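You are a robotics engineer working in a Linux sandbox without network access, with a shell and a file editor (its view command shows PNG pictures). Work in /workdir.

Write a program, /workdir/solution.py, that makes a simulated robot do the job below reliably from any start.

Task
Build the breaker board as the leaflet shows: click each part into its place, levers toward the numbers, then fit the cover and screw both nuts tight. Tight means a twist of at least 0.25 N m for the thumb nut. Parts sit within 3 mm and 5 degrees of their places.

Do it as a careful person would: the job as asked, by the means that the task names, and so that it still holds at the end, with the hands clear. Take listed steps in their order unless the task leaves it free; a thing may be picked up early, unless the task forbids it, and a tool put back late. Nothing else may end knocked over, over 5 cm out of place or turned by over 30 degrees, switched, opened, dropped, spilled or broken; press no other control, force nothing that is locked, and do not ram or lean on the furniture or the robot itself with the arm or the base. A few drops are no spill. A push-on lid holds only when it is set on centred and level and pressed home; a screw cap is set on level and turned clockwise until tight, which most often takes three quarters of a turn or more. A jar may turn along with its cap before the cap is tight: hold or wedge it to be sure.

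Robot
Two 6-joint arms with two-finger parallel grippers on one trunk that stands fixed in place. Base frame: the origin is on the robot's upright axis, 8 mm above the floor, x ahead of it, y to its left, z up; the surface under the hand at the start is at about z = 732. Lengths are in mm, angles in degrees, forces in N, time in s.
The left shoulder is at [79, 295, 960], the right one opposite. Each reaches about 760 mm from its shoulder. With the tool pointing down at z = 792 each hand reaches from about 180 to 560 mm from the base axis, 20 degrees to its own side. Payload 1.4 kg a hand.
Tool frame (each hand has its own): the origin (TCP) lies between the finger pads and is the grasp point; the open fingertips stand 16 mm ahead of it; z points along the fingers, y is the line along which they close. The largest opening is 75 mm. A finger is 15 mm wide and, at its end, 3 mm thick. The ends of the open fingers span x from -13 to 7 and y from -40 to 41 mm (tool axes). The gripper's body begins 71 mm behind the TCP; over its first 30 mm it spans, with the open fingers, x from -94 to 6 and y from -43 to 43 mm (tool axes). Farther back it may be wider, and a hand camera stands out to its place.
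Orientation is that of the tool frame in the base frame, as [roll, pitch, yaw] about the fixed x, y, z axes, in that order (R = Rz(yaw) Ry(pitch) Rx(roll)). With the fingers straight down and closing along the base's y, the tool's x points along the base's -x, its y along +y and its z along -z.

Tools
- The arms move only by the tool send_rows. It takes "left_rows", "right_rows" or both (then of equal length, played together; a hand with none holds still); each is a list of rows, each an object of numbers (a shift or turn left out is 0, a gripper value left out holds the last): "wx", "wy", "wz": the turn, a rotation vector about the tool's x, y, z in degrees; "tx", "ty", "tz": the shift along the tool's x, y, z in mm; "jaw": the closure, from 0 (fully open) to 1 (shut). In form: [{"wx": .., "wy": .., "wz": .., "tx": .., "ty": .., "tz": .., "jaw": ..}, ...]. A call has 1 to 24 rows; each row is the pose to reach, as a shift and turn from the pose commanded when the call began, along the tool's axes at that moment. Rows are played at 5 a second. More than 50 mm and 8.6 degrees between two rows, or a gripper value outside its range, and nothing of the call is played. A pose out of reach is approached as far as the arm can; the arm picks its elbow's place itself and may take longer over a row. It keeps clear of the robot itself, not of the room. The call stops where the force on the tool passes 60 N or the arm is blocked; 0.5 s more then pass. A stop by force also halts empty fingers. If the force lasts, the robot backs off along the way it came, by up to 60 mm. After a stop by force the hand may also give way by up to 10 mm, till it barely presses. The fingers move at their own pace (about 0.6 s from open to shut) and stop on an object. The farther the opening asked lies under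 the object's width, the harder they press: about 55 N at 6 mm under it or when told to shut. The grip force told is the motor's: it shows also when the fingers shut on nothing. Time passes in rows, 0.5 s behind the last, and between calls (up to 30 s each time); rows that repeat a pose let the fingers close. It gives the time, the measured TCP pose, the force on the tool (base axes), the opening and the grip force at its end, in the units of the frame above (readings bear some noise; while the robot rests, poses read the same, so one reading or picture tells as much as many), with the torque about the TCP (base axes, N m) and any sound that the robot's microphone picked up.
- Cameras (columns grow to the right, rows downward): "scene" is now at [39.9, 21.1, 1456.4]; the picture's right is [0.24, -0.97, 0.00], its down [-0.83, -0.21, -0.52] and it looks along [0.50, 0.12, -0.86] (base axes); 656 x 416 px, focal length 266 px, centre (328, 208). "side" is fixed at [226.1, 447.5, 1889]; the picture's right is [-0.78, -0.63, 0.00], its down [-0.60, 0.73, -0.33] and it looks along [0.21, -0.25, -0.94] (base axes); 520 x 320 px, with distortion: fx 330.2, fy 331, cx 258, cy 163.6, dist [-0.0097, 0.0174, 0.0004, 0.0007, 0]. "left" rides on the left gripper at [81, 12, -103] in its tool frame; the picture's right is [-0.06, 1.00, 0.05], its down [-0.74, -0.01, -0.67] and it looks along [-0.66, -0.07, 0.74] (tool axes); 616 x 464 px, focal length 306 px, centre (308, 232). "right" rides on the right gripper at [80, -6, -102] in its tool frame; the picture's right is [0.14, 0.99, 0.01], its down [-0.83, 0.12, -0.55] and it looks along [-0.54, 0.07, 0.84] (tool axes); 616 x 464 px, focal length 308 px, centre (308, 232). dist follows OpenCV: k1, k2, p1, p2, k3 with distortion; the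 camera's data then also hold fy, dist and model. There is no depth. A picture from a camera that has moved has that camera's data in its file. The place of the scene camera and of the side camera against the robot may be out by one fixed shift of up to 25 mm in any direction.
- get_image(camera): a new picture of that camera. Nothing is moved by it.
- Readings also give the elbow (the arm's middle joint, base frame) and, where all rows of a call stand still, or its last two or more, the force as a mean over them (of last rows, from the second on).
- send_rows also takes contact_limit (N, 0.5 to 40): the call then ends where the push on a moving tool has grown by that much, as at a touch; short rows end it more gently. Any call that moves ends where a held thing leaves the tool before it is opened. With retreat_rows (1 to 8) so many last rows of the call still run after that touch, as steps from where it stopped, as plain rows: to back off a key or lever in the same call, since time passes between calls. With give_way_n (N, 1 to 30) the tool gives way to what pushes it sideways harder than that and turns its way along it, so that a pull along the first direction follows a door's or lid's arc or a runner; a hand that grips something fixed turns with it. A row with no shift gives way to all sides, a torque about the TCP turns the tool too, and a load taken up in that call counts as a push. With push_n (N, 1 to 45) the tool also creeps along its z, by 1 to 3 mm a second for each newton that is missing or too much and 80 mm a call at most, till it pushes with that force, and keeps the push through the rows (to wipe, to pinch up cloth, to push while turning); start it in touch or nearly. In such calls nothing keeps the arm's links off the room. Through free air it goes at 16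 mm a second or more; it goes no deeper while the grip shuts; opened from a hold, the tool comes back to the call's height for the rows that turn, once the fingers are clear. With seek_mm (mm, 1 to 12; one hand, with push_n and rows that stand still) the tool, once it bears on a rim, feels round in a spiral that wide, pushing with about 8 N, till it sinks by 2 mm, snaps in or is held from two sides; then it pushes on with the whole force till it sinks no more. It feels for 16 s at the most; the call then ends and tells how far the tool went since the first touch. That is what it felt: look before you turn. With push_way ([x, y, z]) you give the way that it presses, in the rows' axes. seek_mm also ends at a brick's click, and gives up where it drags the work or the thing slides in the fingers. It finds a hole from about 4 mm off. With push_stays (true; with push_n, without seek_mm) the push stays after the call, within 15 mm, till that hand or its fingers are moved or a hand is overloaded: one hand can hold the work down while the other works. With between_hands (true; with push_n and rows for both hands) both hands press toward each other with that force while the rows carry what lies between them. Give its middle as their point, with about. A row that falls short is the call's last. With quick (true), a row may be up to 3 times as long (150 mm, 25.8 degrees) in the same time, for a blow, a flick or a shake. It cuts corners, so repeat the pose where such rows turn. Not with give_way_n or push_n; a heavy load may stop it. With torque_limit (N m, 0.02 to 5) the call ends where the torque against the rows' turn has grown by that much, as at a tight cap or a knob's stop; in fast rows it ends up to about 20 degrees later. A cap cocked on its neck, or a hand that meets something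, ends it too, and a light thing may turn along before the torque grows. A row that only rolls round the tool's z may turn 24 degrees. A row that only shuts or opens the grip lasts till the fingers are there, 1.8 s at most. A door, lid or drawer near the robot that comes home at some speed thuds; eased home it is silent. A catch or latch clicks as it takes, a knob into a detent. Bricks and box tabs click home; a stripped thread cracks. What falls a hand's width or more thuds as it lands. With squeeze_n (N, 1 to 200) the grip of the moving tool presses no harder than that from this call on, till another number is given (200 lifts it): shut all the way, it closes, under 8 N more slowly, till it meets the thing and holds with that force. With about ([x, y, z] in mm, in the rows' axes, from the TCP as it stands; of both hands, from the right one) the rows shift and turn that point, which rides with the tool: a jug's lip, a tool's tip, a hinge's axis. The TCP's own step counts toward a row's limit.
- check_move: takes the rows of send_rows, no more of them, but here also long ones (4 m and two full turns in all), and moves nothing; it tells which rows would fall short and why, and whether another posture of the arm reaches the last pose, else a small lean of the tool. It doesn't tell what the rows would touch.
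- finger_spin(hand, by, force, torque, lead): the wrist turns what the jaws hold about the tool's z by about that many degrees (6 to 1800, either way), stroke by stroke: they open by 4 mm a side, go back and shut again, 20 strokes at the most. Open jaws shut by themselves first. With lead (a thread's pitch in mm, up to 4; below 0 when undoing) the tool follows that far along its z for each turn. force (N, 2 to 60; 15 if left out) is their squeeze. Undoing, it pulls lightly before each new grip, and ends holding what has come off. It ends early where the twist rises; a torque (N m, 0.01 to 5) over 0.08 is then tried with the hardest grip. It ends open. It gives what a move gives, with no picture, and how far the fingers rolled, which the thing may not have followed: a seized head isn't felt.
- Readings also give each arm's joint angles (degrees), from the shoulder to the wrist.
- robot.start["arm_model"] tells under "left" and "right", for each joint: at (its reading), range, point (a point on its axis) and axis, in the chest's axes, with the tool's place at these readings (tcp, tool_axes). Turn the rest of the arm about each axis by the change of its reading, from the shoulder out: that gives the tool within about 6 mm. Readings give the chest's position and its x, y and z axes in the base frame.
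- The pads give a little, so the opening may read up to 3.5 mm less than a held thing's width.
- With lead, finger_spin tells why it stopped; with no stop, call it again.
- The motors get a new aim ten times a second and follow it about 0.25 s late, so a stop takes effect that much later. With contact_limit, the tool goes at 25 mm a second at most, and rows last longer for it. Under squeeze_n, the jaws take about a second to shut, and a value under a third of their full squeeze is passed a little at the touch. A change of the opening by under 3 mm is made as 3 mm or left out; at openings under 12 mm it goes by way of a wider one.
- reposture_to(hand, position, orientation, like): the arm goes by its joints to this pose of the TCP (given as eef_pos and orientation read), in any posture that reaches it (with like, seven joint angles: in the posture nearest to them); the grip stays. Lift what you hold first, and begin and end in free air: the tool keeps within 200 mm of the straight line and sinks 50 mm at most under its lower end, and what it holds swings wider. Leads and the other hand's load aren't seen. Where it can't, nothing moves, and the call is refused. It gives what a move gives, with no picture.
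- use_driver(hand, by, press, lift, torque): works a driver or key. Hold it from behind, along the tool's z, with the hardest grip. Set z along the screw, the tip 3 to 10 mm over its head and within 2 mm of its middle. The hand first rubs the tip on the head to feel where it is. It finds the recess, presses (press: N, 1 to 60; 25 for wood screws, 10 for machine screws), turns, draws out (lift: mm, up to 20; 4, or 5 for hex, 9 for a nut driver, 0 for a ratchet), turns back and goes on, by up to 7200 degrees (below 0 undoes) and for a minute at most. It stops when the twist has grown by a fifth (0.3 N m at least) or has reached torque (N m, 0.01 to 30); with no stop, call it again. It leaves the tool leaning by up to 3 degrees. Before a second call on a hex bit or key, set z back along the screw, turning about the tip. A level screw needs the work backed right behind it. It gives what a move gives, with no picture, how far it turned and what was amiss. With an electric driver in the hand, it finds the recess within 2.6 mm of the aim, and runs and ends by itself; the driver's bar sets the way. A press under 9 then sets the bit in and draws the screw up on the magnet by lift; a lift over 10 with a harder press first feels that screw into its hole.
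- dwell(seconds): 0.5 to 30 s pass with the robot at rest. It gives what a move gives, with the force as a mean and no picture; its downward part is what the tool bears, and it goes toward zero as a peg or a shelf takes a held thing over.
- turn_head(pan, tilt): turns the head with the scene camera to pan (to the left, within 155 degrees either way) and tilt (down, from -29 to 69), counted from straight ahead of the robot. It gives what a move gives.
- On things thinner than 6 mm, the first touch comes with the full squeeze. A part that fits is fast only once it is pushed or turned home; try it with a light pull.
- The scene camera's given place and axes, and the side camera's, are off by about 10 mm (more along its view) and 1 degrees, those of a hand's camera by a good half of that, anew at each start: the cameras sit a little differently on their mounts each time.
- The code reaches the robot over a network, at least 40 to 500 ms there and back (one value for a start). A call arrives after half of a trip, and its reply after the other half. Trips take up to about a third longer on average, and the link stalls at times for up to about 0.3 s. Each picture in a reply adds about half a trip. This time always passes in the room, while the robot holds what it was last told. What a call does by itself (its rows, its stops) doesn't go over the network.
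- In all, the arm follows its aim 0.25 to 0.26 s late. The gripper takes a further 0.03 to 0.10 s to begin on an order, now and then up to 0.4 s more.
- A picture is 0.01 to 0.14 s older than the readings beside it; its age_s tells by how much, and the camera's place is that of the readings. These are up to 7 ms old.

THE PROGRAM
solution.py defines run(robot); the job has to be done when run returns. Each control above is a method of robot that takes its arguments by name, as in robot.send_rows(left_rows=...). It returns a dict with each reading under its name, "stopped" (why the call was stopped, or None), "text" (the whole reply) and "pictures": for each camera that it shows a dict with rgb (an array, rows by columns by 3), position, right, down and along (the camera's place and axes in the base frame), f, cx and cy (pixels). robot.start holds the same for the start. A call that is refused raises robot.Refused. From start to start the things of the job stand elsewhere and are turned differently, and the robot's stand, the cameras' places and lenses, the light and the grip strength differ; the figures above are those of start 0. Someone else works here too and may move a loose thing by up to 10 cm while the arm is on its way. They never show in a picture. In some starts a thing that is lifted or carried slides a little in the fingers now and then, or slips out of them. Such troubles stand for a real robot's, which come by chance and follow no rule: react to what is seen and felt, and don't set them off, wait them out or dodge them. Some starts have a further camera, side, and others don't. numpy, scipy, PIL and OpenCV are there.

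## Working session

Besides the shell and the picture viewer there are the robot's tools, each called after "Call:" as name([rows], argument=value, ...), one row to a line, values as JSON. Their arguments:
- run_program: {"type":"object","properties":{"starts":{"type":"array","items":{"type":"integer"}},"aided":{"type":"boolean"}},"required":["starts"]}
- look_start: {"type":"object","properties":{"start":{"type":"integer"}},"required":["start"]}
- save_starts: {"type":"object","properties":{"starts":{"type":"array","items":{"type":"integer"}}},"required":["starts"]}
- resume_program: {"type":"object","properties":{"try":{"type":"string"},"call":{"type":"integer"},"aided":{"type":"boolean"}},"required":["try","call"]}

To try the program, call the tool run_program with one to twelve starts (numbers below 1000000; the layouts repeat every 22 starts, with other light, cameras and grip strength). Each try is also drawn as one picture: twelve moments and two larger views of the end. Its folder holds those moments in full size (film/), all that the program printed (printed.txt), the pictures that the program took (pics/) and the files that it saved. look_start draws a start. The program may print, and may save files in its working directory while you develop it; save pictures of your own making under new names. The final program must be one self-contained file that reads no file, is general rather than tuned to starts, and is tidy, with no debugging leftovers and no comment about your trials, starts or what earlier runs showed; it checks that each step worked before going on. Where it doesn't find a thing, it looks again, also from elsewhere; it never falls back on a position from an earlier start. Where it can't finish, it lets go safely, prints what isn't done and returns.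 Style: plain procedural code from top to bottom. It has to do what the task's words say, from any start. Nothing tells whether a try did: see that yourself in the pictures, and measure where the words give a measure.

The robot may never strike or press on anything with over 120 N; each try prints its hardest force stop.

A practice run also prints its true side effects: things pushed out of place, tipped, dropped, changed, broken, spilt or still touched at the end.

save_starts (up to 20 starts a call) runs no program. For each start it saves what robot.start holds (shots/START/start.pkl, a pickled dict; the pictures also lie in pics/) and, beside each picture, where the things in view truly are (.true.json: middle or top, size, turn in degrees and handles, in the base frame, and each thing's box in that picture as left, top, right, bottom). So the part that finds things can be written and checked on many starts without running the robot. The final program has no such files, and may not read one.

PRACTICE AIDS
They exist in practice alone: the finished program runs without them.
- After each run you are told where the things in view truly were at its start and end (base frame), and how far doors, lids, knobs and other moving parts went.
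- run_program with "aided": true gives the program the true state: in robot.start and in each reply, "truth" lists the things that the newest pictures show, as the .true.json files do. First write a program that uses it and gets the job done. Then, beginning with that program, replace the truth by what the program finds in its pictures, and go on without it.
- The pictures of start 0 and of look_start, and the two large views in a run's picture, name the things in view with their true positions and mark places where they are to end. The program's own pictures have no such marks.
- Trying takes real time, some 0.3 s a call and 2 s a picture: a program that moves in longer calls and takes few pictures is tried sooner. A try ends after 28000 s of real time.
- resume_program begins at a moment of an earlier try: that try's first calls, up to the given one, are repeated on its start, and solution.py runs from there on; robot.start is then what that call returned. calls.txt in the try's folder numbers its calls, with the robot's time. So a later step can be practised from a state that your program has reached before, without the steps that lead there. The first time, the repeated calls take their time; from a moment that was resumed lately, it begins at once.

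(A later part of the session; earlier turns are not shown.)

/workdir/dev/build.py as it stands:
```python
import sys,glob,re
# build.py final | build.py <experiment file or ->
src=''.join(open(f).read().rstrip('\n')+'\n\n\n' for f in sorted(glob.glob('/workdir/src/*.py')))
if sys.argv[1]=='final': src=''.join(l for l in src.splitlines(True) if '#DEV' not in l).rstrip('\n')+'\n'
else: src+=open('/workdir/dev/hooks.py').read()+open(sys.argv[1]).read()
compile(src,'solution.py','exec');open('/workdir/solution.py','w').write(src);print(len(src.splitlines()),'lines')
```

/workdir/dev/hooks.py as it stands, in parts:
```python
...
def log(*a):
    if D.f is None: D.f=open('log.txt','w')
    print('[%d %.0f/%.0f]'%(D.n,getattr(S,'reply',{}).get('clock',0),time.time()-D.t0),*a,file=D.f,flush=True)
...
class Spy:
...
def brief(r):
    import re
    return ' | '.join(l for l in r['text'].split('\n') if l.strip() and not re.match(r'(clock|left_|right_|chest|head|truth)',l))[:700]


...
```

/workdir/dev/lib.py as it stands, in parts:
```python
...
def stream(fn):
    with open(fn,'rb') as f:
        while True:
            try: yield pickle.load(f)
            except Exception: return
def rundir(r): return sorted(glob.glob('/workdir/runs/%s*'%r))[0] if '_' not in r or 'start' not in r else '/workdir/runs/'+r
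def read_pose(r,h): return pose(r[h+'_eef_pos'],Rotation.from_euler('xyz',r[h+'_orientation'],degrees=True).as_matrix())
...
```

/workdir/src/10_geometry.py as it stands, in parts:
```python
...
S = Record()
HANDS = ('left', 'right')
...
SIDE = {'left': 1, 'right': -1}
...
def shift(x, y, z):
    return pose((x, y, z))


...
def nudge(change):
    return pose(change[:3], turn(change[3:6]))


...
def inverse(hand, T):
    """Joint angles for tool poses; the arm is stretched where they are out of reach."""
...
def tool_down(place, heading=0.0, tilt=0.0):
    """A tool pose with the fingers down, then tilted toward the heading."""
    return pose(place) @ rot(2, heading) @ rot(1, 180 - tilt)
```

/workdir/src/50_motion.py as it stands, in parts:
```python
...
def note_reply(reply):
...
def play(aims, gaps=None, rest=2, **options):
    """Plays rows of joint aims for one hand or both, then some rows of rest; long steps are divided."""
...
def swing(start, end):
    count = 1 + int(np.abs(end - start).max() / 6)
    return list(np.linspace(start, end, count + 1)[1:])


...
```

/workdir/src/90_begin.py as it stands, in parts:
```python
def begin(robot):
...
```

```bash
cd /workdir && cat src/80_job.py src/90_begin.py dev/hooks.py dev/e4.py dev/lg.sh dev/lib.py dev/show.py dev/sub.py dev/plan.py
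```

```text
# ---------------------------------------------------------------- the job

STEPS = (('neutral bar', -SOCKET_X), ('earth bar', SOCKET_X), ('main switch', -100), ('earth leakage unit', -60),
         ('surge arrester', -30), ('stove breaker', -10), ('geyser breaker', 10), ('plug breaker', 30), ('plug breaker', 50),
         ('light breaker', 70), ('light breaker', 90), ('blanking module', 110), ('cover', 0), ('nut', -STUD_X), ('nut', STUD_X))


def seats_of(kind, x):
    """The poses on the plate that count as the place of a kind of part."""
    y, z = {'cover': (0, PLATE_TOP), 'nut': (RAIL_Y, PLATE_TOP + COVER_TOP)}.get(kind, (SOCKET_Y if kind in BARS else RAIL_Y, PLATE_TOP))
    step = 30 if kind == 'nut' else 180 if kind in BARS or kind == 'blanking module' else 360
    return [pose(np.multiply((x, y, z), S.scale)) @ rot(2, angle) for angle in range(0, 360, step)]


def carry_out(thing, plan):
    log('PLAN', thing.kind, plan.hand, 'cost %.1f' % plan.cost, 'spot', plan.spot is not None and plan.spot[:3, 3], 'q', inverse(plan.hand, pose_of(thing) @ grips_of(thing).tools[plan.grip]).round())  #DEV
    if np.isinf(plan.cost):
        raise Setback(f'no hand can get at the {thing.kind}')
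    if thing.kind == 'cover' and plan.spot is not None:
        draw(thing, {plan.hand: plan.grip}, plan.spot)
        return
    pick(plan.hand, thing, plan.grip)
    if plan.spot is not None:
        put_down(plan.hand, plan.spot)


def bring_plate(drag):
    """Clears a thing out of the plate's lane, or draws the plate once the lane is clear; tells whether it is there."""
    checkpoint('plate')  #DEV
    end = drag.path[-1]
    if size((pose_of(S.plate) - end)[:2, 3]) < 25:
        return True
    drag.path = slide_path(S.plate, pose_of(S.plate), end)
    S.lane = lane_of(drag)
    crossed = things_in(S.lane)
    log('DRAG', end[:3, 3], drag.cost, [t.kind for t in crossed])  #DEV
    if crossed:
        thing = min(crossed, key=lambda thing: grip_costs(thing, pose_of(thing), obstacles(thing)).min())
        seats = [end @ seat for kind, x in STEPS if kind == thing.kind for seat in seats_of(kind, x)]
        carry_out(thing, plan_move(thing, goal_costs(thing, seats), direct=False))
    else:
        draw(S.plate, drag.grips, end)
    return False


def advance(kind, x):
    """Does the next thing that brings a part to its place; tells whether it is there."""
    checkpoint(kind, x)  #DEV
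    seats = [pose_of(S.plate) @ seat for seat in seats_of(kind, x)]
    loose = [thing for thing in known_things() if thing.kind == kind and thing.parent is not S.plate]
    thing, plan = min(((thing, plan_move(thing, goal_costs(thing, seats))) for thing in loose), key=lambda pair: pair[1].cost)
    carry_out(thing, plan)
    if plan.spot is not None:
        return False
    if grips_of(thing).uses[thing.grip] == 'pass':
        pass_over(thing.parent, seats)
    hand = thing.parent
    seat = min(seats_of(kind, x), key=lambda seat: fit_costs(thing, [pose_of(S.plate) @ seat])[HANDS.index(hand), thing.grip])
    (screw_on if kind == 'nut' else click_in)(hand, seat)
    return True


def persist(step, *arguments):
    """Repeats a step till it tells that it is done, and sets things right after each setback."""
    setbacks, upset = 0, False
    for _ in range(25):
        try:
            if upset:
                recover()
            upset = False
            if step(*arguments):
                return
        except (Setback, S.robot.Refused) as setback:
            log('SETBACK', setback)  #DEV
            setbacks, upset = setbacks + 1, True
            if setbacks > D.most: raise  #DEV
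            if setbacks > 9:
                raise
    raise Setback('a step is getting nowhere')
def begin(robot):
    vars(S).clear()
    S.robot, S.random, S.shapes = robot, np.random.default_rng(1), make_shapes()
    S.doubt, S.unknowns, S.things, S.arms, S.scale = np.zeros((0, 0)), [], [], {}, 1.0
    S.doubted, S.ground = [], None
    S.grips, S.lane, S.turns = {}, np.zeros(GRID, np.uint8), Rotation.from_quat(S.random.normal(size=(8000, 4))).as_matrix()
    S.size, S.table = add_unknown(np.array([1.0]), [0.05]), add_unknown(np.array([738.0]), [10.0])
    for hand in HANDS:
        start = read_pose(robot.start, hand)
        S.arms[hand] = Record(aim=start, q=inverse(hand, start), sag=np.zeros(6), casts=[], drift=add_unknown(np.eye(4), DRIFT),
                              bend=add_unknown(np.zeros(10), [1.0, 1.2, 1.5, 2.0, 2.0, 2.5, 0.15, 0.2, 0.5, 0.5]),
                              mount=add_unknown(inv(start) @ told_pose(robot.start['pictures'][hand]), [3.5, 3.5, 8.0, 0.5, 0.5, 0.5]))
    note_reply(robot.start)
    for hand in HANDS:
        learn_mount(take_view(hand, robot.start['pictures'][hand]))
    for kind in KIT:
        add_thing(kind)
    S.plate = S.things[KIT.index('plate')]


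import pickle, time, traceback
np.set_printoptions(precision=2, suppress=True, linewidth=200)
KIND={'breaker board back plate':'plate','breaker board cover':'cover','thumb nut':'nut'}
D=Record(t0=time.time(),f=None,calls=[],pics=0,n=0,most=3)
def kind_of(name): return KIND.get(name,name.replace(' circuit',''))
def log(*a):
    if D.f is None: D.f=open('log.txt','w')
    print('[%d %.0f/%.0f]'%(D.n,getattr(S,'reply',{}).get('clock',0),time.time()-D.t0),*a,file=D.f,flush=True)
def truth_pose(t):
    k=kind_of(t['name']);sh=S.shapes[k]
    T=rot(2,t['yaw'])@(np.eye(4) if t['tilt']<45 else rot(0,90) if 'bar' in k else rot(2,180)@rot(1,-90))
    T[:3,3]=t['centre']-T[:3,:3]@sh.middle*S.scale;T[2,3]-=carry(T,sh.box*S.scale)[:,2].min();return T
def note_fit(view,thing,fit,found):
    if fit is None: log('    fit',D.pics,thing.kind,None);return
    log('    fit',D.pics,thing.kind,'OK' if found else 'no','m%.2f n%d s%.1f'%(fit.match,fit.count,fit.strain),np.round(twist(inv(seen_from(view,thing)[0])@fit.T),1))
    with open('fits.pkl','ab') as f: pickle.dump((D.pics,thing.kind,found,fit.edges.pixel.astype('f4'),fit.weight.astype('f2')),f)
class Spy:
    def __init__(s,r): s.r=r;s.start=r.start;s.Refused=r.Refused
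    def __getattr__(s,name):
        def call(**k):
            r=getattr(s.r,name)(**k);D.n+=1
            if name=='get_image':
                D.pics+=1;D.truth=r.get('truth');p=r['pictures'][k['camera']]
                rec=dict(pic=D.pics,data={a:b for a,b in p.items() if a!='rgb'},truth=D.truth)
                cv2.imwrite('p%04d.jpg'%D.pics,p['rgb'][...,::-1],[cv2.IMWRITE_JPEG_QUALITY,97,cv2.IMWRITE_JPEG_SAMPLING_FACTOR,cv2.IMWRITE_JPEG_SAMPLING_FACTOR_444])
                with open('p%04d.pkl'%D.pics,'wb') as f: pickle.dump((k['camera'],rec,{a:b for a,b in vars(S).items() if a not in('robot','shapes','reply','grips','views','turns','ground','lane')}),f)
            else:
                with open('calls.pkl','ab') as f: pickle.dump(dict(n=D.n,name=name,args=k,reply={a:b for a,b in r.items() if a not in('pictures','truth')},aim={h:S.arms[h].aim for h in HANDS}),f)
            return r
        return call
def from_truth():
    for t in S.robot.start['truth']:
        thing=[x for x in lost_things() if x.kind==kind_of(t['name'])][0];T=truth_pose(t);assign(thing,'table',T,level_doubt(thing,T,1.5,1.5,.3))
def the(kind,i=0): return [t for t in S.things if t.kind==kind][i]
def brief(r):
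    import re
    return ' | '.join(l for l in r['text'].split('\n') if l.strip() and not re.match(r'(clock|left_|right_|chest|head|truth)',l))[:700]


def goto(h,T,gap=None):
    return play({h:lead(h,swing(S.arms[h].q,joints_for(h,T)))},None if gap is None else {h:gap})
def st(h,tag):
    a=S.arms[h];T=tool_of(h);log(tag,'tip',np.round(carry(T,np.array([0,0,16.]))-[0,0,table_z()],1),'lag',np.round(inverse(h,a.aim)-a.q,2),'F',a.force,S.reply[h+'_torque'],'gap',a.gap,S.reply['stopped'])
def calib():
    for h in HANDS:
        s=SIDE[h]
        for p,yaw,tilt,gap in(([330,330*s,980],10*s,0,75),([330,200*s,960],-35*s,0,50),([430,250*s,900],-25*s,10,75)):
            goto(h,tool_down(p,yaw,tilt),gap);v=take_view(h);f=learn_mount(v);log('mount',f.match,twist(S.arms[h].mount.value));look(h,(),4)
        log(h,S.arms[h].bend.value,S.scale,table_z())
        goto(h,tool_down([300,350*s,950],0,0))
def checkpoint(*a):
    log('CHECKPOINT',*a);pickle.dump((D.n,D.pics,{k:v for k,v in vars(S).items() if k not in('robot','reply','views')}),open('cp%d.pkl'%D.n,'wb'))
def resume(robot,fn):
    D.n,D.pics,st=pickle.load(open(fn,'rb'));vars(S).update(st);S.robot=Spy(robot);S.shapes=make_shapes();S.grips={}
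    for t in S.things: t.shape=S.shapes[t.kind]
def note_guess(view,thing,f):
    if f.worth>.5: log('    guess',D.pics,thing.kind,'w%.2f m%.2f p%.2f sh%.2f n%d'%(f.worth,f.match,f.paint,f.shown,f.count))
def against_truth(truth):
    bad=[];es=[]
    for t in truth:
        k=kind_of(t['name']);T=shift(0,0,table_z())@truth_pose(t);c=[x for x in known_things() if x.kind==k]
        if not c: bad.append(k+' lost');continue
        m=min(c,key=lambda x:size(middle_of(x)-t['centre']));d=size(middle_of(m)[:2]-t['centre'][:2]);es.append(d)
        a=0 if k=='nut' else min(size(twist(inv(T@rot(2,z))@pose_of(m))[3:]) for z in((0,180) if k in(*BARS,'blanking module') else (0,)))
        if d>30 or a>6: bad.append('%s %.0fmm %.0fdeg'%(k,d,a))
    p=[t for t in truth if 'plate' in t['name']][0]
    log('TRUTH err %.1f max %.1f scale %.3f/%.3f z %.1f/%.0f'%(np.median(es),max(es),S.scale,p['size'][0]/300,table_z(),p['foot_top_z'][0]),bad,[S.arms[h].bend.value[:3].round(1) for h in HANDS])
def screw_on(hand,seat):
    thing=load_of(hand);a=S.arms[hand]
    try: foot=set_in(hand,seat)
    except Setback: log('NOT IN');raise
    r=push(hand,a.q,(2,4,4),foot);watch_load(hand,board_marks(hand));log('NUT pushed',offset_from(seat,thing),brief(r))
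    relax(hand)
    for k in range(3):
        r=note_reply(S.robot.finger_spin(hand=hand,by=360,force=20,torque=.4,lead=.8));a.aim=read_pose(r,hand);log('SPIN',brief(r),a.gap)
        assign(thing,S.plate,shift(0,0,5)@seat,np.diag([1,1,5,1,1,1])**2);add_doubt(S.plate.place,level_doubt(S.plate,pose_of(S.plate),2,1));look(hand,[S.plate,the('cover'),thing],0);log('NUT',offset_from(seat,thing))
    glide(hand,raised(hand,tool_of(hand)))
def run(robot):
    begin(Spy(robot))
    try:
        find_all();against_truth(robot.start['truth']);learn_ground()
        three=pose_of(S.plate)[0,3]<535
        persist(bring_plate,plan_drag());S.lane=S.lane*0
        for kind,x in (STEPS[:3] if three else STEPS[-3:-1]): persist(advance,kind,x)
    except Exception: log(traceback.format_exc())
#!/bin/bash
# lg.sh run [n]: log without settle/fit lines, plus last n raw lines
for d in runs/$1*; do echo "== $d"; grep -v -e '  settle' -e '  stepped' -e '  fit ' -e '^  File' -e '^    ' -e 'Traceback' -e '^$' -e mount $d/log.txt | cut -c1-170 | tail -${3:-60}; echo '--'; grep -e '  fit ' $d/log.txt | tail -${2:-3} | cut -c1-130; done
import glob,pickle,sys,os
os.environ['OMP_NUM_THREADS']=os.environ['OPENBLAS_NUM_THREADS']='1'
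for f in sorted(glob.glob('/workdir/src/*.py'))+['/workdir/dev/hooks.py']: exec(compile(open(f).read(),f,'exec'))
def log(*a): print(*a)
def stream(fn):
    with open(fn,'rb') as f:
        while True:
            try: yield pickle.load(f)
            except Exception: return
def rundir(r): return sorted(glob.glob('/workdir/runs/%s*'%r))[0] if '_' not in r or 'start' not in r else '/workdir/runs/'+r
def read_pose(r,h): return pose(r[h+'_eef_pos'],Rotation.from_euler('xyz',r[h+'_orientation'],degrees=True).as_matrix())
S.shapes=make_shapes()
def restore(run,i):
    d=rundir(run);h,rec,st=pickle.load(open(d+'/p%04d.pkl'%i,'rb'));vars(S).update(st);S.grips={};S.lane=np.zeros(GRID,np.uint8)
    for t in S.things: t.shape=S.shapes[t.kind]
    D.pics=i;D.truth=rec['truth'];return take_view(h,dict(rec['data'],rgb=cv2.imread(d+'/p%04d.jpg'%i)[...,::-1]))
FITS=[]
def note_fit(view,thing,fit,found):
    if fit is None: print('  fit',D.pics,thing.kind,None);return
    print('  fit',D.pics,thing.kind,'OK' if found else 'no','m%.2f n%d s%.1f'%(fit.match,fit.count,fit.strain),np.round(twist(inv(seen_from(view,thing)[0])@fit.T),1));FITS.append(fit)
def overlay(v,fits,k=2,crop=None):
    im=cv2.resize(cv2.convertScaleAbs(v.rgb[...,::-1],alpha=min(1.8,110/v.table[2])),None,fx=k,fy=k,interpolation=cv2.INTER_CUBIC)
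    for f in fits:
        for p,w in zip(f.edges.pixel,f.weight): cv2.circle(im,tuple(np.int32(((p+.5)*k-.5)*16)),int(7*k),(0,255,0) if w>.15 else (0,0,255),-1,16,4)
    return im if crop is None else im[int(crop[1]*k):int(crop[3]*k),int(crop[0]*k):int(crop[2]*k)]
exec(open('/workdir/dev/lib.py').read())
# show.py run scale cols [crop x0,y0,x1,y1] [raw] pics...
a=sys.argv[1:];d=rundir(a[0]);k=float(a[1]);cols=int(a[2]);a=a[3:];crop=None
if ',' in a[0]: crop=[int(x) for x in a.pop(0).split(',')]
raw=a[0]=='raw' and a.pop(0)
ids=[j for x in a for j in(range(int(x.split('-')[0]),int(x.split('-')[-1])+1))]
F=[] if raw else [f for f in stream(d+'/fits.pkl') if f[0] in ids];ims=[]
for i in ids:
    im=cv2.imread(d+'/p%04d.jpg'%i)
    if im is None: continue
    im=cv2.resize(cv2.convertScaleAbs(im,alpha=min(1.8,100/np.median(im))),None,fx=k,fy=k,interpolation=cv2.INTER_CUBIC if k>1 else cv2.INTER_AREA)
    for f in F:
        if f[0]==i:
            for p,w in zip(f[3],f[4]): cv2.circle(im,tuple(np.int32(((p+.5)*k-.5)*16)),int(6*k),((0,255,0) if f[2] else (255,255,0)) if w>.15 else (0,0,255),-1,16,4)
    if crop: c=[int(x*k) for x in crop];im=im[c[1]:c[3],c[0]:c[2]].copy()
    cv2.putText(im,str(i),(3,14),0,.5,(0,255,255),1);ims.append(im)
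H=max(i.shape[0] for i in ims);W=max(i.shape[1] for i in ims);M=np.zeros((H*-(-len(ims)//cols),W*min(cols,len(ims)),3),'u1')
for n,i in enumerate(ims): M[n//cols*H:n//cols*H+i.shape[0],n%cols*W:n%cols*W+i.shape[1]]=i
cv2.imwrite('/workdir/v/a.png',M)
import glob
def sub(p,a,b):
    p=glob.glob('/workdir/src/%s*'%p)[0] if '/' not in p else '/workdir/'+p;s=open(p).read();assert s.count(a)==1,(p,a,s.count(a));open(p,'w').write(s.replace(a,b))
def redef(p,name,new):
    import re
    p=glob.glob('/workdir/src/%s*'%p)[0];s=open(p).read();m=re.search(r'^def %s\(.*?(?=^\S|\Z)'%name,s,re.S|re.M);assert m,name
    open(p,'w').write((s[:m.start()]+(new.strip('\n')+'\n\n\n' if new else '')+s[m.end():]).rstrip('\n')+'\n')
exec(open('/workdir/dev/lib.py').read())
import json
L=json.load(open('/workdir/dev/layouts.json'))
def setup(n):
    d=pickle.load(open(f'/workdir/shots/{n}/start.pkl','rb'));d['truth']=L[str(n)];begin(Record(start=d))
    p=[t for t in d['truth'] if 'plate' in t['name']][0];S.scale=p['size'][0]/300;S.size.value[:]=S.scale;S.table.value[:]=p['foot_top_z'][0]
    from_truth();S.plate=the('plate');learn_ground()
def put(t,T): t.place.value=inv(pose_of('table'))@T
def tilt(t,p): return int(round(np.degrees(np.arccos(np.clip(-(pose_of(t)@grips_of(t).tools[p.grip])[2,2],-1,1)))))
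def snap():
    im=np.full(GRID+(3,),60,np.uint8);im[S.ground>0]=(110,140,170);im[S.lane>0]//=2
    for t in S.things:
        c=dict(red=(0,0,220),yellow=(0,220,230),purple=(200,0,150),orange=(0,130,255),green=(0,170,0),blue=(220,60,0),white=(255,255,255),black=(0,0,0),plate=(130,130,130),cover=(220,220,220),nut=(0,200,255))[MODULES[t.kind][0] if t.kind in MODULES else BARS.get(t.kind,t.kind)]
        fill(im,cells(outline(t)),c)
    return im.transpose(1,0,2)[::-1,::-1][60:270,40:410]
if __name__=='__main__':
  ims=[]
  for n in map(int,sys.argv[2:]):
    setup(n);t0=time.time();drag=plan_drag();S.lane=drag.lane;end=drag.path[-1];out=['%d: plate %s %.0f c%.0f w%.1f %s |'%(n,end[:2,3],bearing(end[:3,0]),drag.cost,work_cost(end),[tilt(S.plate,Record(grip=g)) for g in drag.grips.values()])]
    def say(t,p): out.append('%s%s%s%d:%.0f'%(t.kind[:3]+t.kind[6:7],'>' if p.spot is not None else '!',p.hand[0],tilt(t,p),p.cost))
    for _ in range(10):
        ts=[t for t in things_in(S.lane) if t.kind!='cover']
        if not ts: break
        t=min(ts,key=lambda t:grip_costs(t,pose_of(t),obstacles(t)).min())
        p=plan_move(t,goal_costs(t,[end@s for k,x in STEPS if k==t.kind for s in seats_of(k,x)]),False);say(t,p)
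        if np.isinf(p.cost): break
        put(t,p.spot)
    put(S.plate,end);ims.append(snap());S.lane=S.lane*0;out.append('|');done=set()
    for k,x in STEPS:
        seats=[end@s for s in seats_of(k,x)]
        t=min([t for t in S.things if t.kind==k and t.number not in done],key=lambda t:min((grip_costs(t,pose_of(t),obstacles(t))+goal_costs(t,seats)).min(),30+grip_costs(t,pose_of(t),obstacles(t)).min()))
        for _ in range(4):
            p=plan_move(t,goal_costs(t,seats))
            if p.spot is not None or p.cost>9: say(t,p)
            if p.spot is None: break
            put(t,p.spot)
        if k in BARS and grips_of(t).uses[p.grip]=='pass':
            giving,taking,near=passing_pairs(t);c=fit_costs(t,seats)[HANDS.index(OTHER[p.hand])];takes=np.full(len(c),np.inf);takes[taking]=c[taking]+near[list(giving).index(p.grip)]
            out.append('(pass %.0f)'%plan_passing(t,p.hand,grips_of(t).tools[p.grip],takes)[0])
        put(t,seats[0]);done.add(t.number)
    print(' '.join(out),'%.0fs'%(time.time()-t0),flush=True)
  ims+=[ims[0]*0]*(-len(ims)%4);cv2.imwrite(sys.argv[1],np.vstack([np.hstack(ims[i:i+4]) for i in range(0,len(ims),4)]))
```

```bash
cd /workdir && grep -n -e PLAN -e ABOVE -e DOWN -e SETBACK -e CUT -e held -e meeting -e CHECKP runs/018_start3/log.txt | cut -c1-220 | head -50
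```

```text
73:[49 108/132] CHECKPOINT plate
75:[49 108/132] PLAN nut left cost 8.5 spot [232.   272.   746.53] q [-51.  40.  12.  38.  -0.  69.]
91:[63 146/163]   held [-4.57 -0.34  3.76 -0.4   3.46 -0.  ]
100:[74 164/185] CHECKPOINT plate
102:[74 164/185] PLAN neutral bar left cost 18.4 spot [242.03 193.87 750.49] q [-33.  18.  51.  21.   0.  88.]
120:[89 185/205]   held [-0.16 -0.22  1.89 -0.39  0.84  0.07]
131:[100 202/225] CHECKPOINT plate
160:[128 250/271] CUT right hand out of reach, approached as far as the arm can: row 22 (row 22: the arm would meet the robot's body; short by 16.0 mm and 3.0 degrees) | left joints allow a turn about the tool's z of: [1
161:[128 250/271] SETBACK a move was cut short
163:[134 260/283] CHECKPOINT plate
164:[134 260/283] CHECKPOINT neutral bar -60.0
165:[134 260/284] PLAN neutral bar right cost 10.4 spot False q [ 69.  44.  13.  -4.   8. -10.]
188:[154 292/313]   held [ 0.28  0.04  1.39  0.04 -0.15  0.5 ]
189:[154 292/313]   meeting 5.372097571753756 168 [[ -0.83   0.35  -0.43 370.  ]
217:[183 341/377]   held [11.17  0.18 -0.04 -0.31  2.55  0.07]
264:[209 379/427]   ABOVE 0 [-11.69   8.23  10.59   1.19  -0.44   3.21] [0.28 0.4  1.  ]
267:[211 380/430]   DOWN neutral bar left 0 0 [-24.01  10.87   5.91   0.59  -0.09   5.56]
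308:[233 409/466]   ABOVE 1 [-10.43   8.63  11.67   0.3   -0.83   3.23] [0.27 0.38 1.  ]
311:[235 411/470]   DOWN neutral bar left 1 0 [-22.97   9.11   5.57  -0.63  -0.18   5.37]
352:[257 439/505]   ABOVE 2 [-11.14   6.89  11.12   0.29  -0.68   3.44] [0.27 0.38 1.  ]
355:[259 441/508]   DOWN neutral bar left 2 0 [-23.65   9.28   5.31  -0.43  -0.22   5.58]
396:[281 470/543]   ABOVE 3 [-11.42   7.49  11.36   0.3   -0.52   3.27] [0.27 0.38 1.  ]
399:[283 472/546]   DOWN neutral bar left 3 0 [-24.54  10.22   5.09  -0.48  -0.04   5.56]
440:[305 500/582]   ABOVE 4 [-9.08  7.65 11.26  0.6  -0.74  3.15] [0.27 0.38 1.  ]
443:[307 502/586]   DOWN neutral bar left 4 0 [-22.17   9.72   5.13  -0.21  -0.24   5.47]
484:[329 531/618]   ABOVE 5 [-12.76   7.91  11.06   0.61  -0.43   3.58] [0.27 0.38 1.  ]
487:[331 532/621]   DOWN neutral bar left 5 0 [-24.42   9.84   5.27  -0.13  -0.07   5.56]
528:[353 561/656]   ABOVE 6 [-12.13   7.45  10.66   0.53  -0.57   3.5 ] [0.28 0.38 1.  ]
531:[355 563/660]   DOWN neutral bar left 6 0 [-24.52   9.57   5.09  -0.24   0.04   5.79]
532:[356 565/662] SETBACK the neutral bar won't go into its place
543:[372 592/697] CHECKPOINT neutral bar -60.0
544:[372 592/697] PLAN neutral bar left cost inf spot False q [   0.  144.  -76. -159.   -0. -160.]
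545:[372 592/697] SETBACK no hand can get at the neutral bar
547:[378 600/703] CHECKPOINT neutral bar -60.0
548:[378 600/703] PLAN neutral bar left cost inf spot False q [   0.  144.  -76. -159.   -0. -160.]
549:[378 600/703] SETBACK no hand can get at the neutral bar
551:[384 607/709] CHECKPOINT neutral bar -60.0
552:[384 607/709] PLAN neutral bar left cost inf spot False q [   0.  144.  -76. -159.   -0. -160.]
553:[384 607/709] SETBACK no hand can get at the neutral bar
```

```bash
cd /workdir && grep -n -e PLAN -e ABOVE -e DOWN -e SETBACK -e CUT -e held -e SPIN -e NUT -e CHECKP -e SEATED runs/018_start1/log.txt | cut -c1-330 | head -50
```

```text
73:[51 113/144] CHECKPOINT plate
75:[51 113/145] PLAN surge arrester left cost 8.0 spot [268.   312.   733.46] q [-14.  33.  19.  33.   5. -46.]
96:[68 151/176]   held [-0.15  0.06  0.58  0.79 -0.54 -0.14]
105:[79 167/199] CHECKPOINT plate
107:[79 167/199] PLAN nut left cost 8.9 spot [304.   368.   730.48] q [-29.  41.  13.  34.  -7.  76.]
110:[81 172/204] SETBACK the nut isn't where it was
118:[89 183/213] CHECKPOINT plate
120:[89 183/213] PLAN nut left cost 9.3 spot [304.   372.   730.29] q [-23.  42.  11.  32.   6. -53.]
133:[102 201/230]   held [ 2.13  0.07  2.45 -0.    1.38 -0.01]
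143:[113 218/254] CHECKPOINT plate
145:[113 218/255] PLAN earth bar right cost 19.2 spot [ 382.69 -291.38  736.03] q [20. 44.  9. 37.  0. 68.]
163:[129 241/276]   held [ 2.42 -0.04  2.73  0.13  0.16  0.02]
172:[140 258/296] CHECKPOINT plate
198:[165 296/336] CUT left hand out of reach, approached as far as the arm can: row 23 (row 23: the arm would meet the robot's body; short by 11.0 mm and 1.0 degrees) | left joints allow a turn about the tool's z of: [170.0, -80.0] | right joints allow a turn about the tool's z of: [130.0, -110.0]
199:[165 296/336] SETBACK a move was cut short
201:[171 306/348] CHECKPOINT plate
202:[171 306/348] CHECKPOINT cover 0
203:[171 306/348] PLAN cover left cost 19.3 spot [520.   224.   730.32] q [-2. 33. 27. -8.  3. -3.]
228:[196 347/389] CHECKPOINT cover 0
229:[196 347/389] PLAN cover left cost 6.3 spot False q [ -5.  56. -27.  55. -22.  75.]
249:[213 371/411]   held [-0.34 -0.31  4.66 -1.03 -0.02  0.23]
286:[232 394/443]   ABOVE 0 [ 1.77  3.2  22.62  0.91  0.01  0.08] [0.33 0.29 1.  ]
289:[234 396/447]   DOWN cover left 0 0 [ 0.51  1.63 17.77  0.32  0.44  0.07]
302:[241 404/457]   ABOVE 1 [ 2.44  1.71 21.6   0.19 -0.14 -0.18] [0.34 0.3  1.  ]
305:[243 406/460]   DOWN cover left 1 0 [-1.09 -2.36 11.24 -0.88  0.77 -0.18]
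312:[248 410/469]   SEATED cover left [ 1.25  0.64  0.29 -0.01 -0.24 -0.2 ]
313:[251 415/474] CHECKPOINT nut -136.0
314:[251 415/474] PLAN nut left cost 3.5 spot False q [ 9. 27. 41. 22.  0. 48.]
338:[270 440/497]   held [ 2.03 -0.14  9.76  0.27  1.43 -0.  ]
358:[279 453/517]   ABOVE 0 [ 3.1   4.01 19.95  0.56 -0.04  0.1 ] [0.34 0.49 1.  ]
362:[281 455/521]   DOWN nut left 0 0 [ 0.57 -0.76 11.85 -1.1   0.89  0.18]
366:[283 458/527]   DOWN nut left 0 1 [-0.29  1.66 10.07 -0.58  1.26  0.17]
370:[285 460/531] NUT pushed [-0.13  1.97 10.06 -0.52  1.26  0.16] left joints allow a turn about the tool's z of: [160.0, -90.0]
371:[287 491/557] SPIN fingers rolled: 140.0 | strokes: 2 | stopped: the grip shut on nothing 0.0
375:[288 491/559] NUT [ 0. -0.  5. -0. -0.  0.]
376:[289 494/561] SPIN fingers rolled: 0.0 | strokes: 0 | stopped: the jaws are shut, and hold nothing 0.0
380:[290 494/562] NUT [ 0. -0.  5.  0.  0.  0.]
381:[291 496/563] SPIN fingers rolled: 0.0 | strokes: 0 | stopped: the jaws are shut, and hold nothing 0.0
385:[292 496/564] NUT [0. 0. 5. 0. 0. 0.]
```

```bash
cd /workdir && sed -n 189,266p runs/018_start3/log.txt | cut -c1-150
```

```text
[154 292/313]   meeting 5.372097571753756 168 [[ -0.83   0.35  -0.43 370.  ]
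 [ -0.56  -0.59   0.58   0.  ]
 [ -0.05   0.72   0.69 918.86]
 [  0.     0.     0.     1.  ]]
[157 303/326]   settle [ 1.   0.2 -1.4 -0.2  1.2  0.1] [ 0.4   0.76  0.21 -0.77  2.53  0.15]
[158 304/328]   stepped [-0.67  3.74 -1.96  0.    1.01 -0.39] [-0.6   3.64 -1.77  0.    0.55 -0.26]
[160 306/330]     fit 49 neutral bar OK m0.59 n61 s0.1 [ 0.   0.1  0.1 -0.1 -0.1 -0.1]
[162 309/335]     fit 50 neutral bar OK m0.69 n79 s1.2 [ 0.6  3.2 -0.8  0.1 -0.2 -0.2]
[164 312/339]     fit 51 neutral bar OK m0.73 n75 s0.7 [ 0.3  0.3 -0.9 -0.2 -0.1 -0.1]
[164 312/339]   settle [-3.  -6.4  2.8 -0.4 -1.2 -2.6] [0.08 0.26 0.02 0.04 0.   0.05]
[165 314/341]   stepped [-1.56  0.55 -0.91 -0.89 -1.48  1.83] [-1.56  0.55 -0.91 -0.89 -1.48  1.83]
[165 314/341]   settle [-3.  -6.4  2.8 -0.4 -1.2 -2.6] [-0.37  0.43 -0.26 -0.23 -0.44  0.5 ]
[166 315/343]   stepped [-1.56  0.55 -0.91 -0.89 -1.48  1.83] [-1.11  0.44 -0.77 -0.3  -1.48  1.83]
[166 315/343]   settle [-2.8 -4.7  1.8 -0.2 -0.8 -2.3] [-0.4   0.56 -0.49 -0.32 -0.89  0.95]
[167 316/344]   stepped [-1.09  0.56 -1.01  0.   -1.46  1.92] [-1.01  0.2  -0.25  0.   -1.46  1.74]
[167 316/344]   settle [-3.9 -3.6  0.4 -0.1 -0.4 -2.2] [-0.4   0.62 -0.57 -0.32 -1.33  1.  ]
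[168 318/346]   stepped [-1.05  0.    0.   -0.26 -1.35  1.65] [-1.05  0.08 -0.16 -0.06 -1.35  1.65]
[170 320/349]     fit 52 neutral bar OK m0.72 n96 s0.2 [-0.5  0.2 -0.2  0.1  0.1 -0.1]
[170 320/349]   settle [-4.4 -5.8  1.8 -0.  -0.3 -1.6] [-0.4   0.62 -0.57 -0.34 -1.73  1.  ]
[171 322/351]   stepped [-1.19  0.    0.   -0.78 -1.    0.73] [-1.19  0.02 -0.   -0.27 -0.66  0.74]
[171 322/351]   settle [-4.7 -4.9  0.6  0.4 -0.1 -1.4] [-0.4   0.62 -0.57 -0.42 -1.93  1.  ]
[172 323/353]   stepped [-1.21  0.    0.   -0.26 -0.61  0.73] [-1.21  0.04 -0.11 -0.09 -0.58  0.76]
[172 323/353]   settle [-4.7 -4.8  0.6  0.4 -0.1 -1.4] [-0.4   0.62 -0.57 -0.45 -2.11  1.  ]
[173 324/354]   stepped [-1.21  0.    0.   -0.25 -0.58  0.72] [-1.21 -0.05  0.12  0.49 -0.05  0.72]
[173 324/354]   settle [-5.3 -3.1 -1.4  1.   0.3 -1.2] [-0.4   0.62 -0.57 -0.3  -2.12  1.  ]
[174 326/356]   stepped [-1.22  0.    0.    0.66  0.    0.76] [-1.22  0.01 -0.09  0.55  0.    0.76]
[176 328/359]   pinch neutral bar 11.343377362918723 11.5
[183 341/377]     fit 53 neutral bar OK m0.71 n118 s0.4 [-0.2 -0.4  0.1 -0.4 -1.4 -0. ]
[183 341/377]   held [11.17  0.18 -0.04 -0.31  2.55  0.07]
[186 348/386]     fit 54 neutral bar OK m0.70 n118 s1.5 [-1.1  0.1 -0.7  0.3  1.2  0. ]
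[186 348/386]     fit 54 plate OK m0.93 n416 s1.3 [-0.3  1.4  0.5 -0.2 -0.3 -0.2]
[186 348/386]   settle [ 0.1 -3.4  0.7  1.4 -1.7 -2.6] [-0.4   0.62 -0.57 -0.14 -2.12  1.  ]
[187 350/389]   stepped [-2.34  0.   -2.05  1.27  2.67  1.58] [-2.34  0.09 -0.97  0.43  2.28  1.42]
[187 350/389]   settle [-0.7 -3.2  0.3  1.3 -1.3 -2.5] [-0.4   0.62 -0.86 -0.01 -1.67  1.  ]
[188 351/390]   stepped [-2.36  0.   -0.53  0.    2.29  1.41] [-2.35 -0.12 -0.39  0.    1.67  1.37]
[190 354/395]     fit 55 neutral bar OK m0.74 n118 s2.1 [-1.   0.2 -1.  -0.1  0.7  0. ]
[190 354/396]     fit 55 plate OK m0.90 n303 s1.0 [ 0.7  0.  -0.5 -0.3 -0.1 -0.1]
[190 354/396]   settle [ -1.6 -18.7   2.2   0.7  -0.9  -6.2] [-0.4   0.62 -0.97 -0.01 -1.22  1.  ]
[191 356/398]   stepped [-2.44 -0.19 -0.97  0.    1.31  1.27] [-2.44 -0.11 -0.93  0.1   1.27  1.27]
[191 356/398]   settle [ -2.6 -18.2   1.9   0.7  -0.8  -6.2] [-0.4   0.59 -1.25 -0.01 -0.84  1.  ]
[192 357/400]   stepped [-2.43 -0.64  0.   -0.78  1.26  1.3 ] [-2.31 -0.6  -0.04  0.16  0.68  1.29]
[192 357/400]   settle [ -8.5 -15.7   1.9   0.8   0.1  -6. ] [-0.4   0.41 -1.25  0.04 -0.64  1.  ]
[193 359/401]   stepped [-2.51 -0.56  0.    0.    1.18  0.92] [-2.44 -0.56  0.    0.    0.82  0.9 ]
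[193 359/401]   settle [ -9.2 -16.5   1.9   0.6   0.2  -5.9] [-0.4   0.24 -1.25  0.04 -0.39  1.  ]
[194 360/403]   stepped [-2.46 -0.55  0.    0.    0.86  0.87] [-2.41 -0.56  0.01  0.    0.5   0.83]
[195 360/404]     fit 56 neutral bar OK m0.72 n120 s0.6 [-0.3  0.1 -0.4  0.   0.2 -0.1]
[195 360/404]     fit 56 plate OK m0.90 n294 s1.5 [ 0.5  0.8  0.5  0.  -0.1  0. ]
[195 360/404]   settle [ -9.1 -17.8   2.    0.4   0.4  -5.6] [-0.4   0.07 -1.25  0.04 -0.24  1.  ]
[196 362/406]   stepped [-2.22 -0.66  0.    0.    0.17  1.13] [-2.22 -0.49 -0.09  0.02  0.17  1.09]
[196 362/406]   settle [ -8.8 -18.1   1.7   0.5   0.4  -5.5] [-0.4  -0.07 -1.25  0.04 -0.19  1.  ]
[197 363/408]   stepped [-2.15 -0.55  0.    0.    0.    1.25] [-2.15 -0.28  0.15  0.    0.    1.25]
[197 363/408]   settle [ -9.9 -17.3   0.7   0.7   0.7  -5.5] [-0.4  -0.16 -1.25  0.04 -0.19  1.  ]
[198 365/409]   stepped [-2.15 -0.2   0.    0.16  0.    1.22] [-2.15 -0.04 -0.05  0.16  0.    1.2 ]
[198 365/409]   settle [ -9.7 -17.5   0.4   0.7   0.8  -5.5] [-0.4  -0.17 -1.25  0.09 -0.19  1.  ]
[199 366/411]   stepped [-2.35  0.    0.    0.    0.48  0.83] [-2.35 -0.07  0.05  0.    0.42  0.83]
[200 366/412]     fit 57 neutral bar OK m0.72 n118 s0.1 [-0.1  0.  -0.1 -0.1  0.   0. ]
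[200 366/412]     fit 57 plate OK m0.90 n295 s0.4 [ 0.2  0.2 -0.1  0.  -0.1 -0.1]
[200 366/412]   settle [ -9.8 -17.7   0.5   0.7   0.8  -5.6] [-0.4  -0.17 -1.25  0.09 -0.06  1.  ]
[201 368/414]   stepped [-2.37  0.    0.    0.    0.45  0.88] [-2.37  0.03 -0.08  0.    0.09  0.88]
[201 368/414]   settle [-10.4 -19.6   0.4   0.4   0.9  -5.6] [-0.4  -0.17 -1.25  0.09 -0.03  1.  ]
[202 370/415]   stepped [-2.34  0.    0.    0.    0.    1.03] [-2.26 -0.06  0.12  0.    0.    1.03]
[202 370/415]   settle [-10.6 -18.3   0.4   0.4   1.   -5.5] [-0.4  -0.17 -1.25  0.09 -0.03  1.  ]
[203 371/417]   stepped [-2.09 -0.1   0.    0.17 -0.35  1.23] [-2.09 -0.01 -0.02  0.05  0.29  1.23]
[203 371/417]   settle [ -8.1 -16.2   0.3   0.8   0.6  -5.4] [-0.4  -0.17 -1.25  0.1   0.05  1.  ]
[204 372/419]   stepped [-2.14  0.    0.    0.    0.4   1.13] [-2.14  0.02 -0.17  0.17  0.2   1.06]
[205 372/420]     fit 58 neutral bar OK m0.70 n119 s0.1 [ 0.1  0.   0.  -0.1 -0.2  0. ]
[205 372/420]     fit 58 plate OK m0.91 n298 s0.5 [ 0.1 -0.4  0.  -0.1 -0.1 -0. ]
[205 372/420]   settle [ -9.2 -17.1   0.5   0.6   0.8  -5.4] [-0.4  -0.17 -1.25  0.1   0.11  1.  ]
[206 374/422]   stepped [-2.21  0.    0.    0.    0.3   0.94] [-2.21 -0.05  0.09  0.    0.08  0.94]
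[206 374/422]   settle [-10.3 -17.6   0.5   0.4   0.9  -5.4] [-0.4  -0.17 -1.25  0.1   0.14  1.  ]
[207 376/424]   stepped [-2.04 -0.12  0.    0.19 -0.32  1.24] [-2.04 -0.1   0.09 -0.    0.24  1.23]
[207 376/424]   settle [ -8.3 -15.7   0.4   0.8   0.6  -5.3] [-0.4  -0.2  -1.25  0.1   0.21  1.  ]
[208 377/425]   stepped [-2.16  0.    0.    0.    0.54  0.98] [-2.16 -0.05 -0.02  0.01 -0.1   0.98]
[208 377/425]   settle [-10.  -18.4   0.4   0.3   0.9  -5.4] [-0.4  -0.2  -1.25  0.1   0.18  1.  ]
[209 379/427]   stepped [-2.21  0.    0.    0.    0.    0.93] [-2.21  0.06 -0.12  0.12  0.    0.93]
[209 379/427]   ABOVE 0 [-11.69   8.23  10.59   1.19  -0.44   3.21] [0.28 0.4  1.  ]
[211 380/430]     fit 59 neutral bar OK m0.71 n119 s0.1 [ 0.  -0.  -0.1 -0.1  0.  -0.1]
[211 380/430]     fit 59 plate OK m0.90 n286 s1.3 [-0.3  0.7 -0.8 -0.1  0.   0.1]
```

```bash
cd /workdir && cat > /tmp/a.py <<'E'
exec(open('/workdir/dev/lib.py').read())
for run,ns in(('018_start3',(126,127,128,129,130,131,132,133,134,156,157,161)),('018_start1',(164,165,166,167,168,169,170,171,172,173))):
  for c in stream(rundir(run)+'/calls.pkl'):
    if c['n'] in ns:
        r=c['reply'];o=[]
        for h in HANDS:
            rows=c['args'].get(h+'_rows');A=c['aim'][h]
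            if rows: A=A@nudge(np.array([rows[-1].get(k,0) for k in('tx','ty','tz','wx','wy','wz')]))
            o.append((len(rows or []),np.round(inverse(h,A)-inverse(h,read_pose(r,h)),1)))
        print(c['n'],*o,brief(r)[:200] if 'reach' in r['text'] else '')
E
python3 /tmp/a.py
```

```text
126 (0, array([ 0.1,  0. , -0.2,  0.2,  0. , -0. ])) (1, array([-0.1, -0. , -0.4,  0.1, -0.3, -0. ])) 
127 (0, array([ 0.1,  0. , -0.2,  0.2,  0. , -0. ])) (1, array([-0.1, -0. , -0.4,  0.1, -0.3, -0. ])) 
128 (24, array([-2.7, -1.8, -1.3,  2.3, -1.9,  4.4])) (24, array([  8.6,  -5.6,   0.8,  16.4, -11.7,  19.2])) right hand out of reach, approached as far as the arm can: row 22 (row 22: the arm would meet the robot's body; short by 16.0 mm and 3.0 degrees) | left joints allow a turn about the tool's z of: [110
129 (3, array([-0.4,  0.3, -0.8,  1. ,  0.1,  1.1])) (0, array([0., 0., 0., 0., 0., 0.])) 
130 (1, array([-1.4,  0.4, -1.8,  1.1,  0. ,  2.3])) (0, array([ 0.,  0., -0.,  0., -0.,  0.])) 
131 (8, array([-1.4, -0.3, -3. ,  1.1,  0. ,  2.3])) (0, array([ 0.,  0., -0.,  0., -0.,  0.])) 
132 (0, array([-1.4, -0.2, -3. ,  0.9,  0. ,  2.3])) (3, array([-0.1, -0.1, -0.3, -0.1,  0.2, -0.2])) 
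133 (0, array([-1.4, -0.2, -3. ,  0.9,  0. ,  2.3])) (1, array([-0.2,  1. , -0.4,  0. ,  3. , -0.2])) 
134 (0, array([-1.4, -0.2, -3. ,  0.9,  0. ,  2.3])) (8, array([-1. ,  1.2, -1.3, -0.7,  3.5, -0.8])) 
156 (14, array([-1.7,  0.6, -0.5, -1.5, -3.5,  2. ])) (0, array([-0.1,  4.7, -1.3,  1.3,  3.1, -1.1])) 
157 (0, array([-1.7,  0.6, -0.5, -1.5, -3.5,  2.1])) (10, array([-0.1,  5.2, -2.9, -1.8,  2.6,  0.5])) 
161 (10, array([-1.6,  1.5, -2.3, -0.5, -1.7,  2. ])) (0, array([-0.1,  2.6, -0.6, -0.6,  2.6,  0. ])) 
164 (0, array([-0. ,  0.3, -0.1, -0. ,  0. , -0.1])) (1, array([-0.1, -0.1, -0. ,  0.1,  0.1,  0.1])) 
165 (24, array([-4. , -4.6,  3.3,  3.6,  3.8, -5.6])) (24, array([ 0.6, -3.6,  2.7, -0.7,  0.4, -0.3])) left hand out of reach, approached as far as the arm can: row 23 (row 23: the arm would meet the robot's body; short by 11.0 mm and 1.0 degrees) | left joints allow a turn about the tool's z of: [170.
166 (3, array([ 0.1,  0.2, -0.1,  0.2, -0.1, -0. ])) (0, array([ 0.6, -3.6,  2.7, -0.7,  0.4, -0.3])) 
167 (1, array([ 0.2,  0.6, -0.1, -1.2, -1.2, -0. ])) (0, array([ 0.6, -3.5,  2.7, -0.9,  0.5, -0.3])) 
168 (8, array([ 0.1,  0.7, -1. , -1.3, -1. ,  0.1])) (0, array([ 0.6, -3.5,  2.7, -0.9,  0.5, -0.3])) 
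169 (0, array([ 0.1,  0.7, -1.1, -1.3, -1. ,  0.1])) (3, array([ 0.1, -0.5,  0. , -0.1,  0.2, -0.2])) 
170 (0, array([ 0.1,  0.7, -1.1, -1.3, -1. ,  0.1])) (1, array([ 0.1, -0.4,  0.7, -0.2,  0.1, -0. ])) 
171 (0, array([ 0.1,  0.7, -1.1, -1.3, -1. ,  0.1])) (7, array([ 0.1, -2.9,  0.3,  1.5, -0. ,  0.1])) 
172 (13, array([-0.3,  3.7, -2.1,  0.1, -2.1,  1.5])) (0, array([ 0.1, -2.9,  0.4,  1.4,  0. ,  0.1])) 
173 (0, array([-0.3,  3.7, -2.1,  0.1, -2.1,  1.4])) (18, array([-1.3, -1.9, -0.8,  1.1, -0.9, -1. ])) 
```

```bash
cd /workdir && cat > dev/e6.py <<'E'
def wiggle(h,q0):
    a=S.arms[h];ms=[]
    for k in (1,-1,1,-1):
        r=play({h:[q0+4*k,q0+4*k,q0+2*k,q0+k,q0]},rest=3);ms.append(inverse(h,read_pose(r,h)))
    return np.mean(ms,0)
def run(robot):
    begin(Spy(robot))
    for h in HANDS:
        a=S.arms[h];q0=inverse(h,tool_down((380,200*SIDE[h],900),-20*SIDE[h]));play({h:swing(a.q,q0)})
        ref=wiggle(h,q0);log(h,'ref',q0-ref)
        for d in (0,0,30,-30):
            M=shift(d,d,0)@read_pose(S.reply,h);e=Rotation.from_matrix(M[:3,:3]).as_euler('xyz',degrees=True)
            try: r=note_reply(S.robot.reposture_to(hand=h,position=M[:3,3].tolist(),orientation=e.tolist(),like=S.reply[h+'_joint angles']))
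            except robot.Refused as x: log('refused',x);continue
            a.aim=M;log(d,'target-meas',inverse(h,M)-inverse(h,read_pose(r,h)),brief(r)[:100]);log('    desync',ref-wiggle(h,q0))
E
python3 dev/build.py dev/e6.py
```

```text
2083 lines
```

Call:
run_program(starts=[1,3], aided=true)

```text
start 1: the program ran to its end; ended at 110 s after 50 calls; force stops 0; side effects: none; picture: runs/019_start1/film.png
truly, at the start (base frame, mm): breaker board back plate middle [562.0, 89.0, 766.0], turned -88.0 degrees; breaker board cover middle [529.0, 414.0, 765.0], turned -88.0 degrees; main switch middle [384.0, 523.0, 750.0], turned -8.0 degrees; earth leakage unit middle [586.0, -500.0, 750.0], turned -19.0 degrees; surge arrester middle [408.0, 199.0, 767.0], turned 122.0 degrees; stove circuit breaker middle [621.0, -122.0, 767.0], turned -88.0 degrees; geyser circuit breaker middle [395.0, 393.0, 767.0], turned -108.0 degrees; plug circuit breaker middle [549.0, -179.0, 767.0], turned -66.0 degrees; plug circuit breaker middle [528.0, -409.0, 767.0], turned 125.0 degrees; light circuit breaker middle [529.0, -319.0, 767.0], turned -62.0 degrees; light circuit breaker middle [411.0, -370.0, 767.0], turned -72.0 degrees; blanking module middle [234.0, 434.0, 741.0], turned -169.0 degrees; neutral bar middle [396.0, 311.0, 738.0], turned -93.0 degrees; earth bar middle [411.0, -133.0, 738.0], turned -49.0 degrees; thumb nut middle [414.0, -232.0, 739.0], turned 173.0 degrees; thumb nut middle [413.0, 129.0, 739.0], turned -9.0 degrees
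truly, at the end (base frame, mm): breaker board back plate middle [562.0, 89.0, 766.0], turned -88.0 degrees; breaker board cover middle [529.0, 414.0, 765.0], turned -88.0 degrees; main switch middle [384.0, 523.0, 750.0], turned -8.0 degrees; earth leakage unit middle [586.0, -500.0, 750.0], turned -19.0 degrees; surge arrester middle [408.0, 199.0, 767.0], turned 122.0 degrees; stove circuit breaker middle [621.0, -122.0, 767.0], turned -88.0 degrees; geyser circuit breaker middle [395.0, 393.0, 767.0], turned -108.0 degrees; plug circuit breaker middle [549.0, -179.0, 767.0], turned -66.0 degrees; plug circuit breaker middle [528.0, -409.0, 767.0], turned 125.0 degrees; light circuit breaker middle [529.0, -319.0, 767.0], turned -62.0 degrees; light circuit breaker middle [411.0, -370.0, 767.0], turned -72.0 degrees; blanking module middle [234.0, 434.0, 741.0], turned -169.0 degrees; neutral bar middle [396.0, 311.0, 738.0], turned -93.0 degrees; earth bar middle [411.0, -133.0, 738.0], turned -49.0 degrees; thumb nut middle [414.0, -232.0, 739.0], turned 173.0 degrees; thumb nut middle [413.0, 129.0, 739.0], turned -9.0 degrees

start 3: the program ran to its end; ended at 117 s after 50 calls; force stops 0; side effects: none; picture: runs/019_start3/film.png
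truly, at the start (base frame, mm): breaker board back plate middle [514.0, 135.0, 780.0], turned -68.0 degrees; breaker board cover middle [465.0, 485.0, 779.0], turned -94.0 degrees; main switch middle [496.0, -396.0, 764.0], turned 41.0 degrees; earth leakage unit middle [191.0, 490.0, 764.0], turned -83.0 degrees; surge arrester middle [302.0, 327.0, 781.0], turned -100.0 degrees; stove circuit breaker middle [311.0, 366.0, 781.0], turned 88.0 degrees; geyser circuit breaker middle [470.0, -192.0, 781.0], turned -108.0 degrees; plug circuit breaker middle [574.0, -337.0, 781.0], turned 76.0 degrees; plug circuit breaker middle [514.0, -92.0, 781.0], turned 104.0 degrees; light circuit breaker middle [378.0, -318.0, 781.0], turned -133.0 degrees; light circuit breaker middle [569.0, -154.0, 781.0], turned 96.0 degrees; blanking module middle [324.0, 501.0, 754.0], turned 50.0 degrees; neutral bar middle [279.0, 206.0, 751.0], turned -120.0 degrees; earth bar middle [285.0, -170.0, 751.0], turned 148.0 degrees; thumb nut middle [567.0, -217.0, 752.0], turned 8.0 degrees; thumb nut middle [316.0, 37.0, 752.0], turned 81.0 degrees
truly, at the end (base frame, mm): breaker board back plate middle [514.0, 135.0, 780.0], turned -68.0 degrees; breaker board cover middle [465.0, 485.0, 779.0], turned -94.0 degrees; main switch middle [496.0, -396.0, 764.0], turned 41.0 degrees; earth leakage unit middle [191.0, 490.0, 764.0], turned -83.0 degrees; surge arrester middle [302.0, 327.0, 781.0], turned -100.0 degrees; stove circuit breaker middle [311.0, 366.0, 781.0], turned 88.0 degrees; geyser circuit breaker middle [470.0, -192.0, 781.0], turned -108.0 degrees; plug circuit breaker middle [574.0, -337.0, 781.0], turned 76.0 degrees; plug circuit breaker middle [514.0, -92.0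, 781.0], turned 104.0 degrees; light circuit breaker middle [378.0, -318.0, 781.0], turned -133.0 degrees; light circuit breaker middle [569.0, -154.0, 781.0], turned 96.0 degrees; blanking module middle [324.0, 501.0, 754.0], turned 50.0 degrees; neutral bar middle [279.0, 206.0, 751.0], turned -120.0 degrees; earth bar middle [285.0, -170.0, 751.0], turned 148.0 degrees; thumb nut middle [567.0, -217.0, 752.0], turned 8.0 degrees; thumb nut middle [316.0, 37.0, 752.0], turned 81.0 degrees
```

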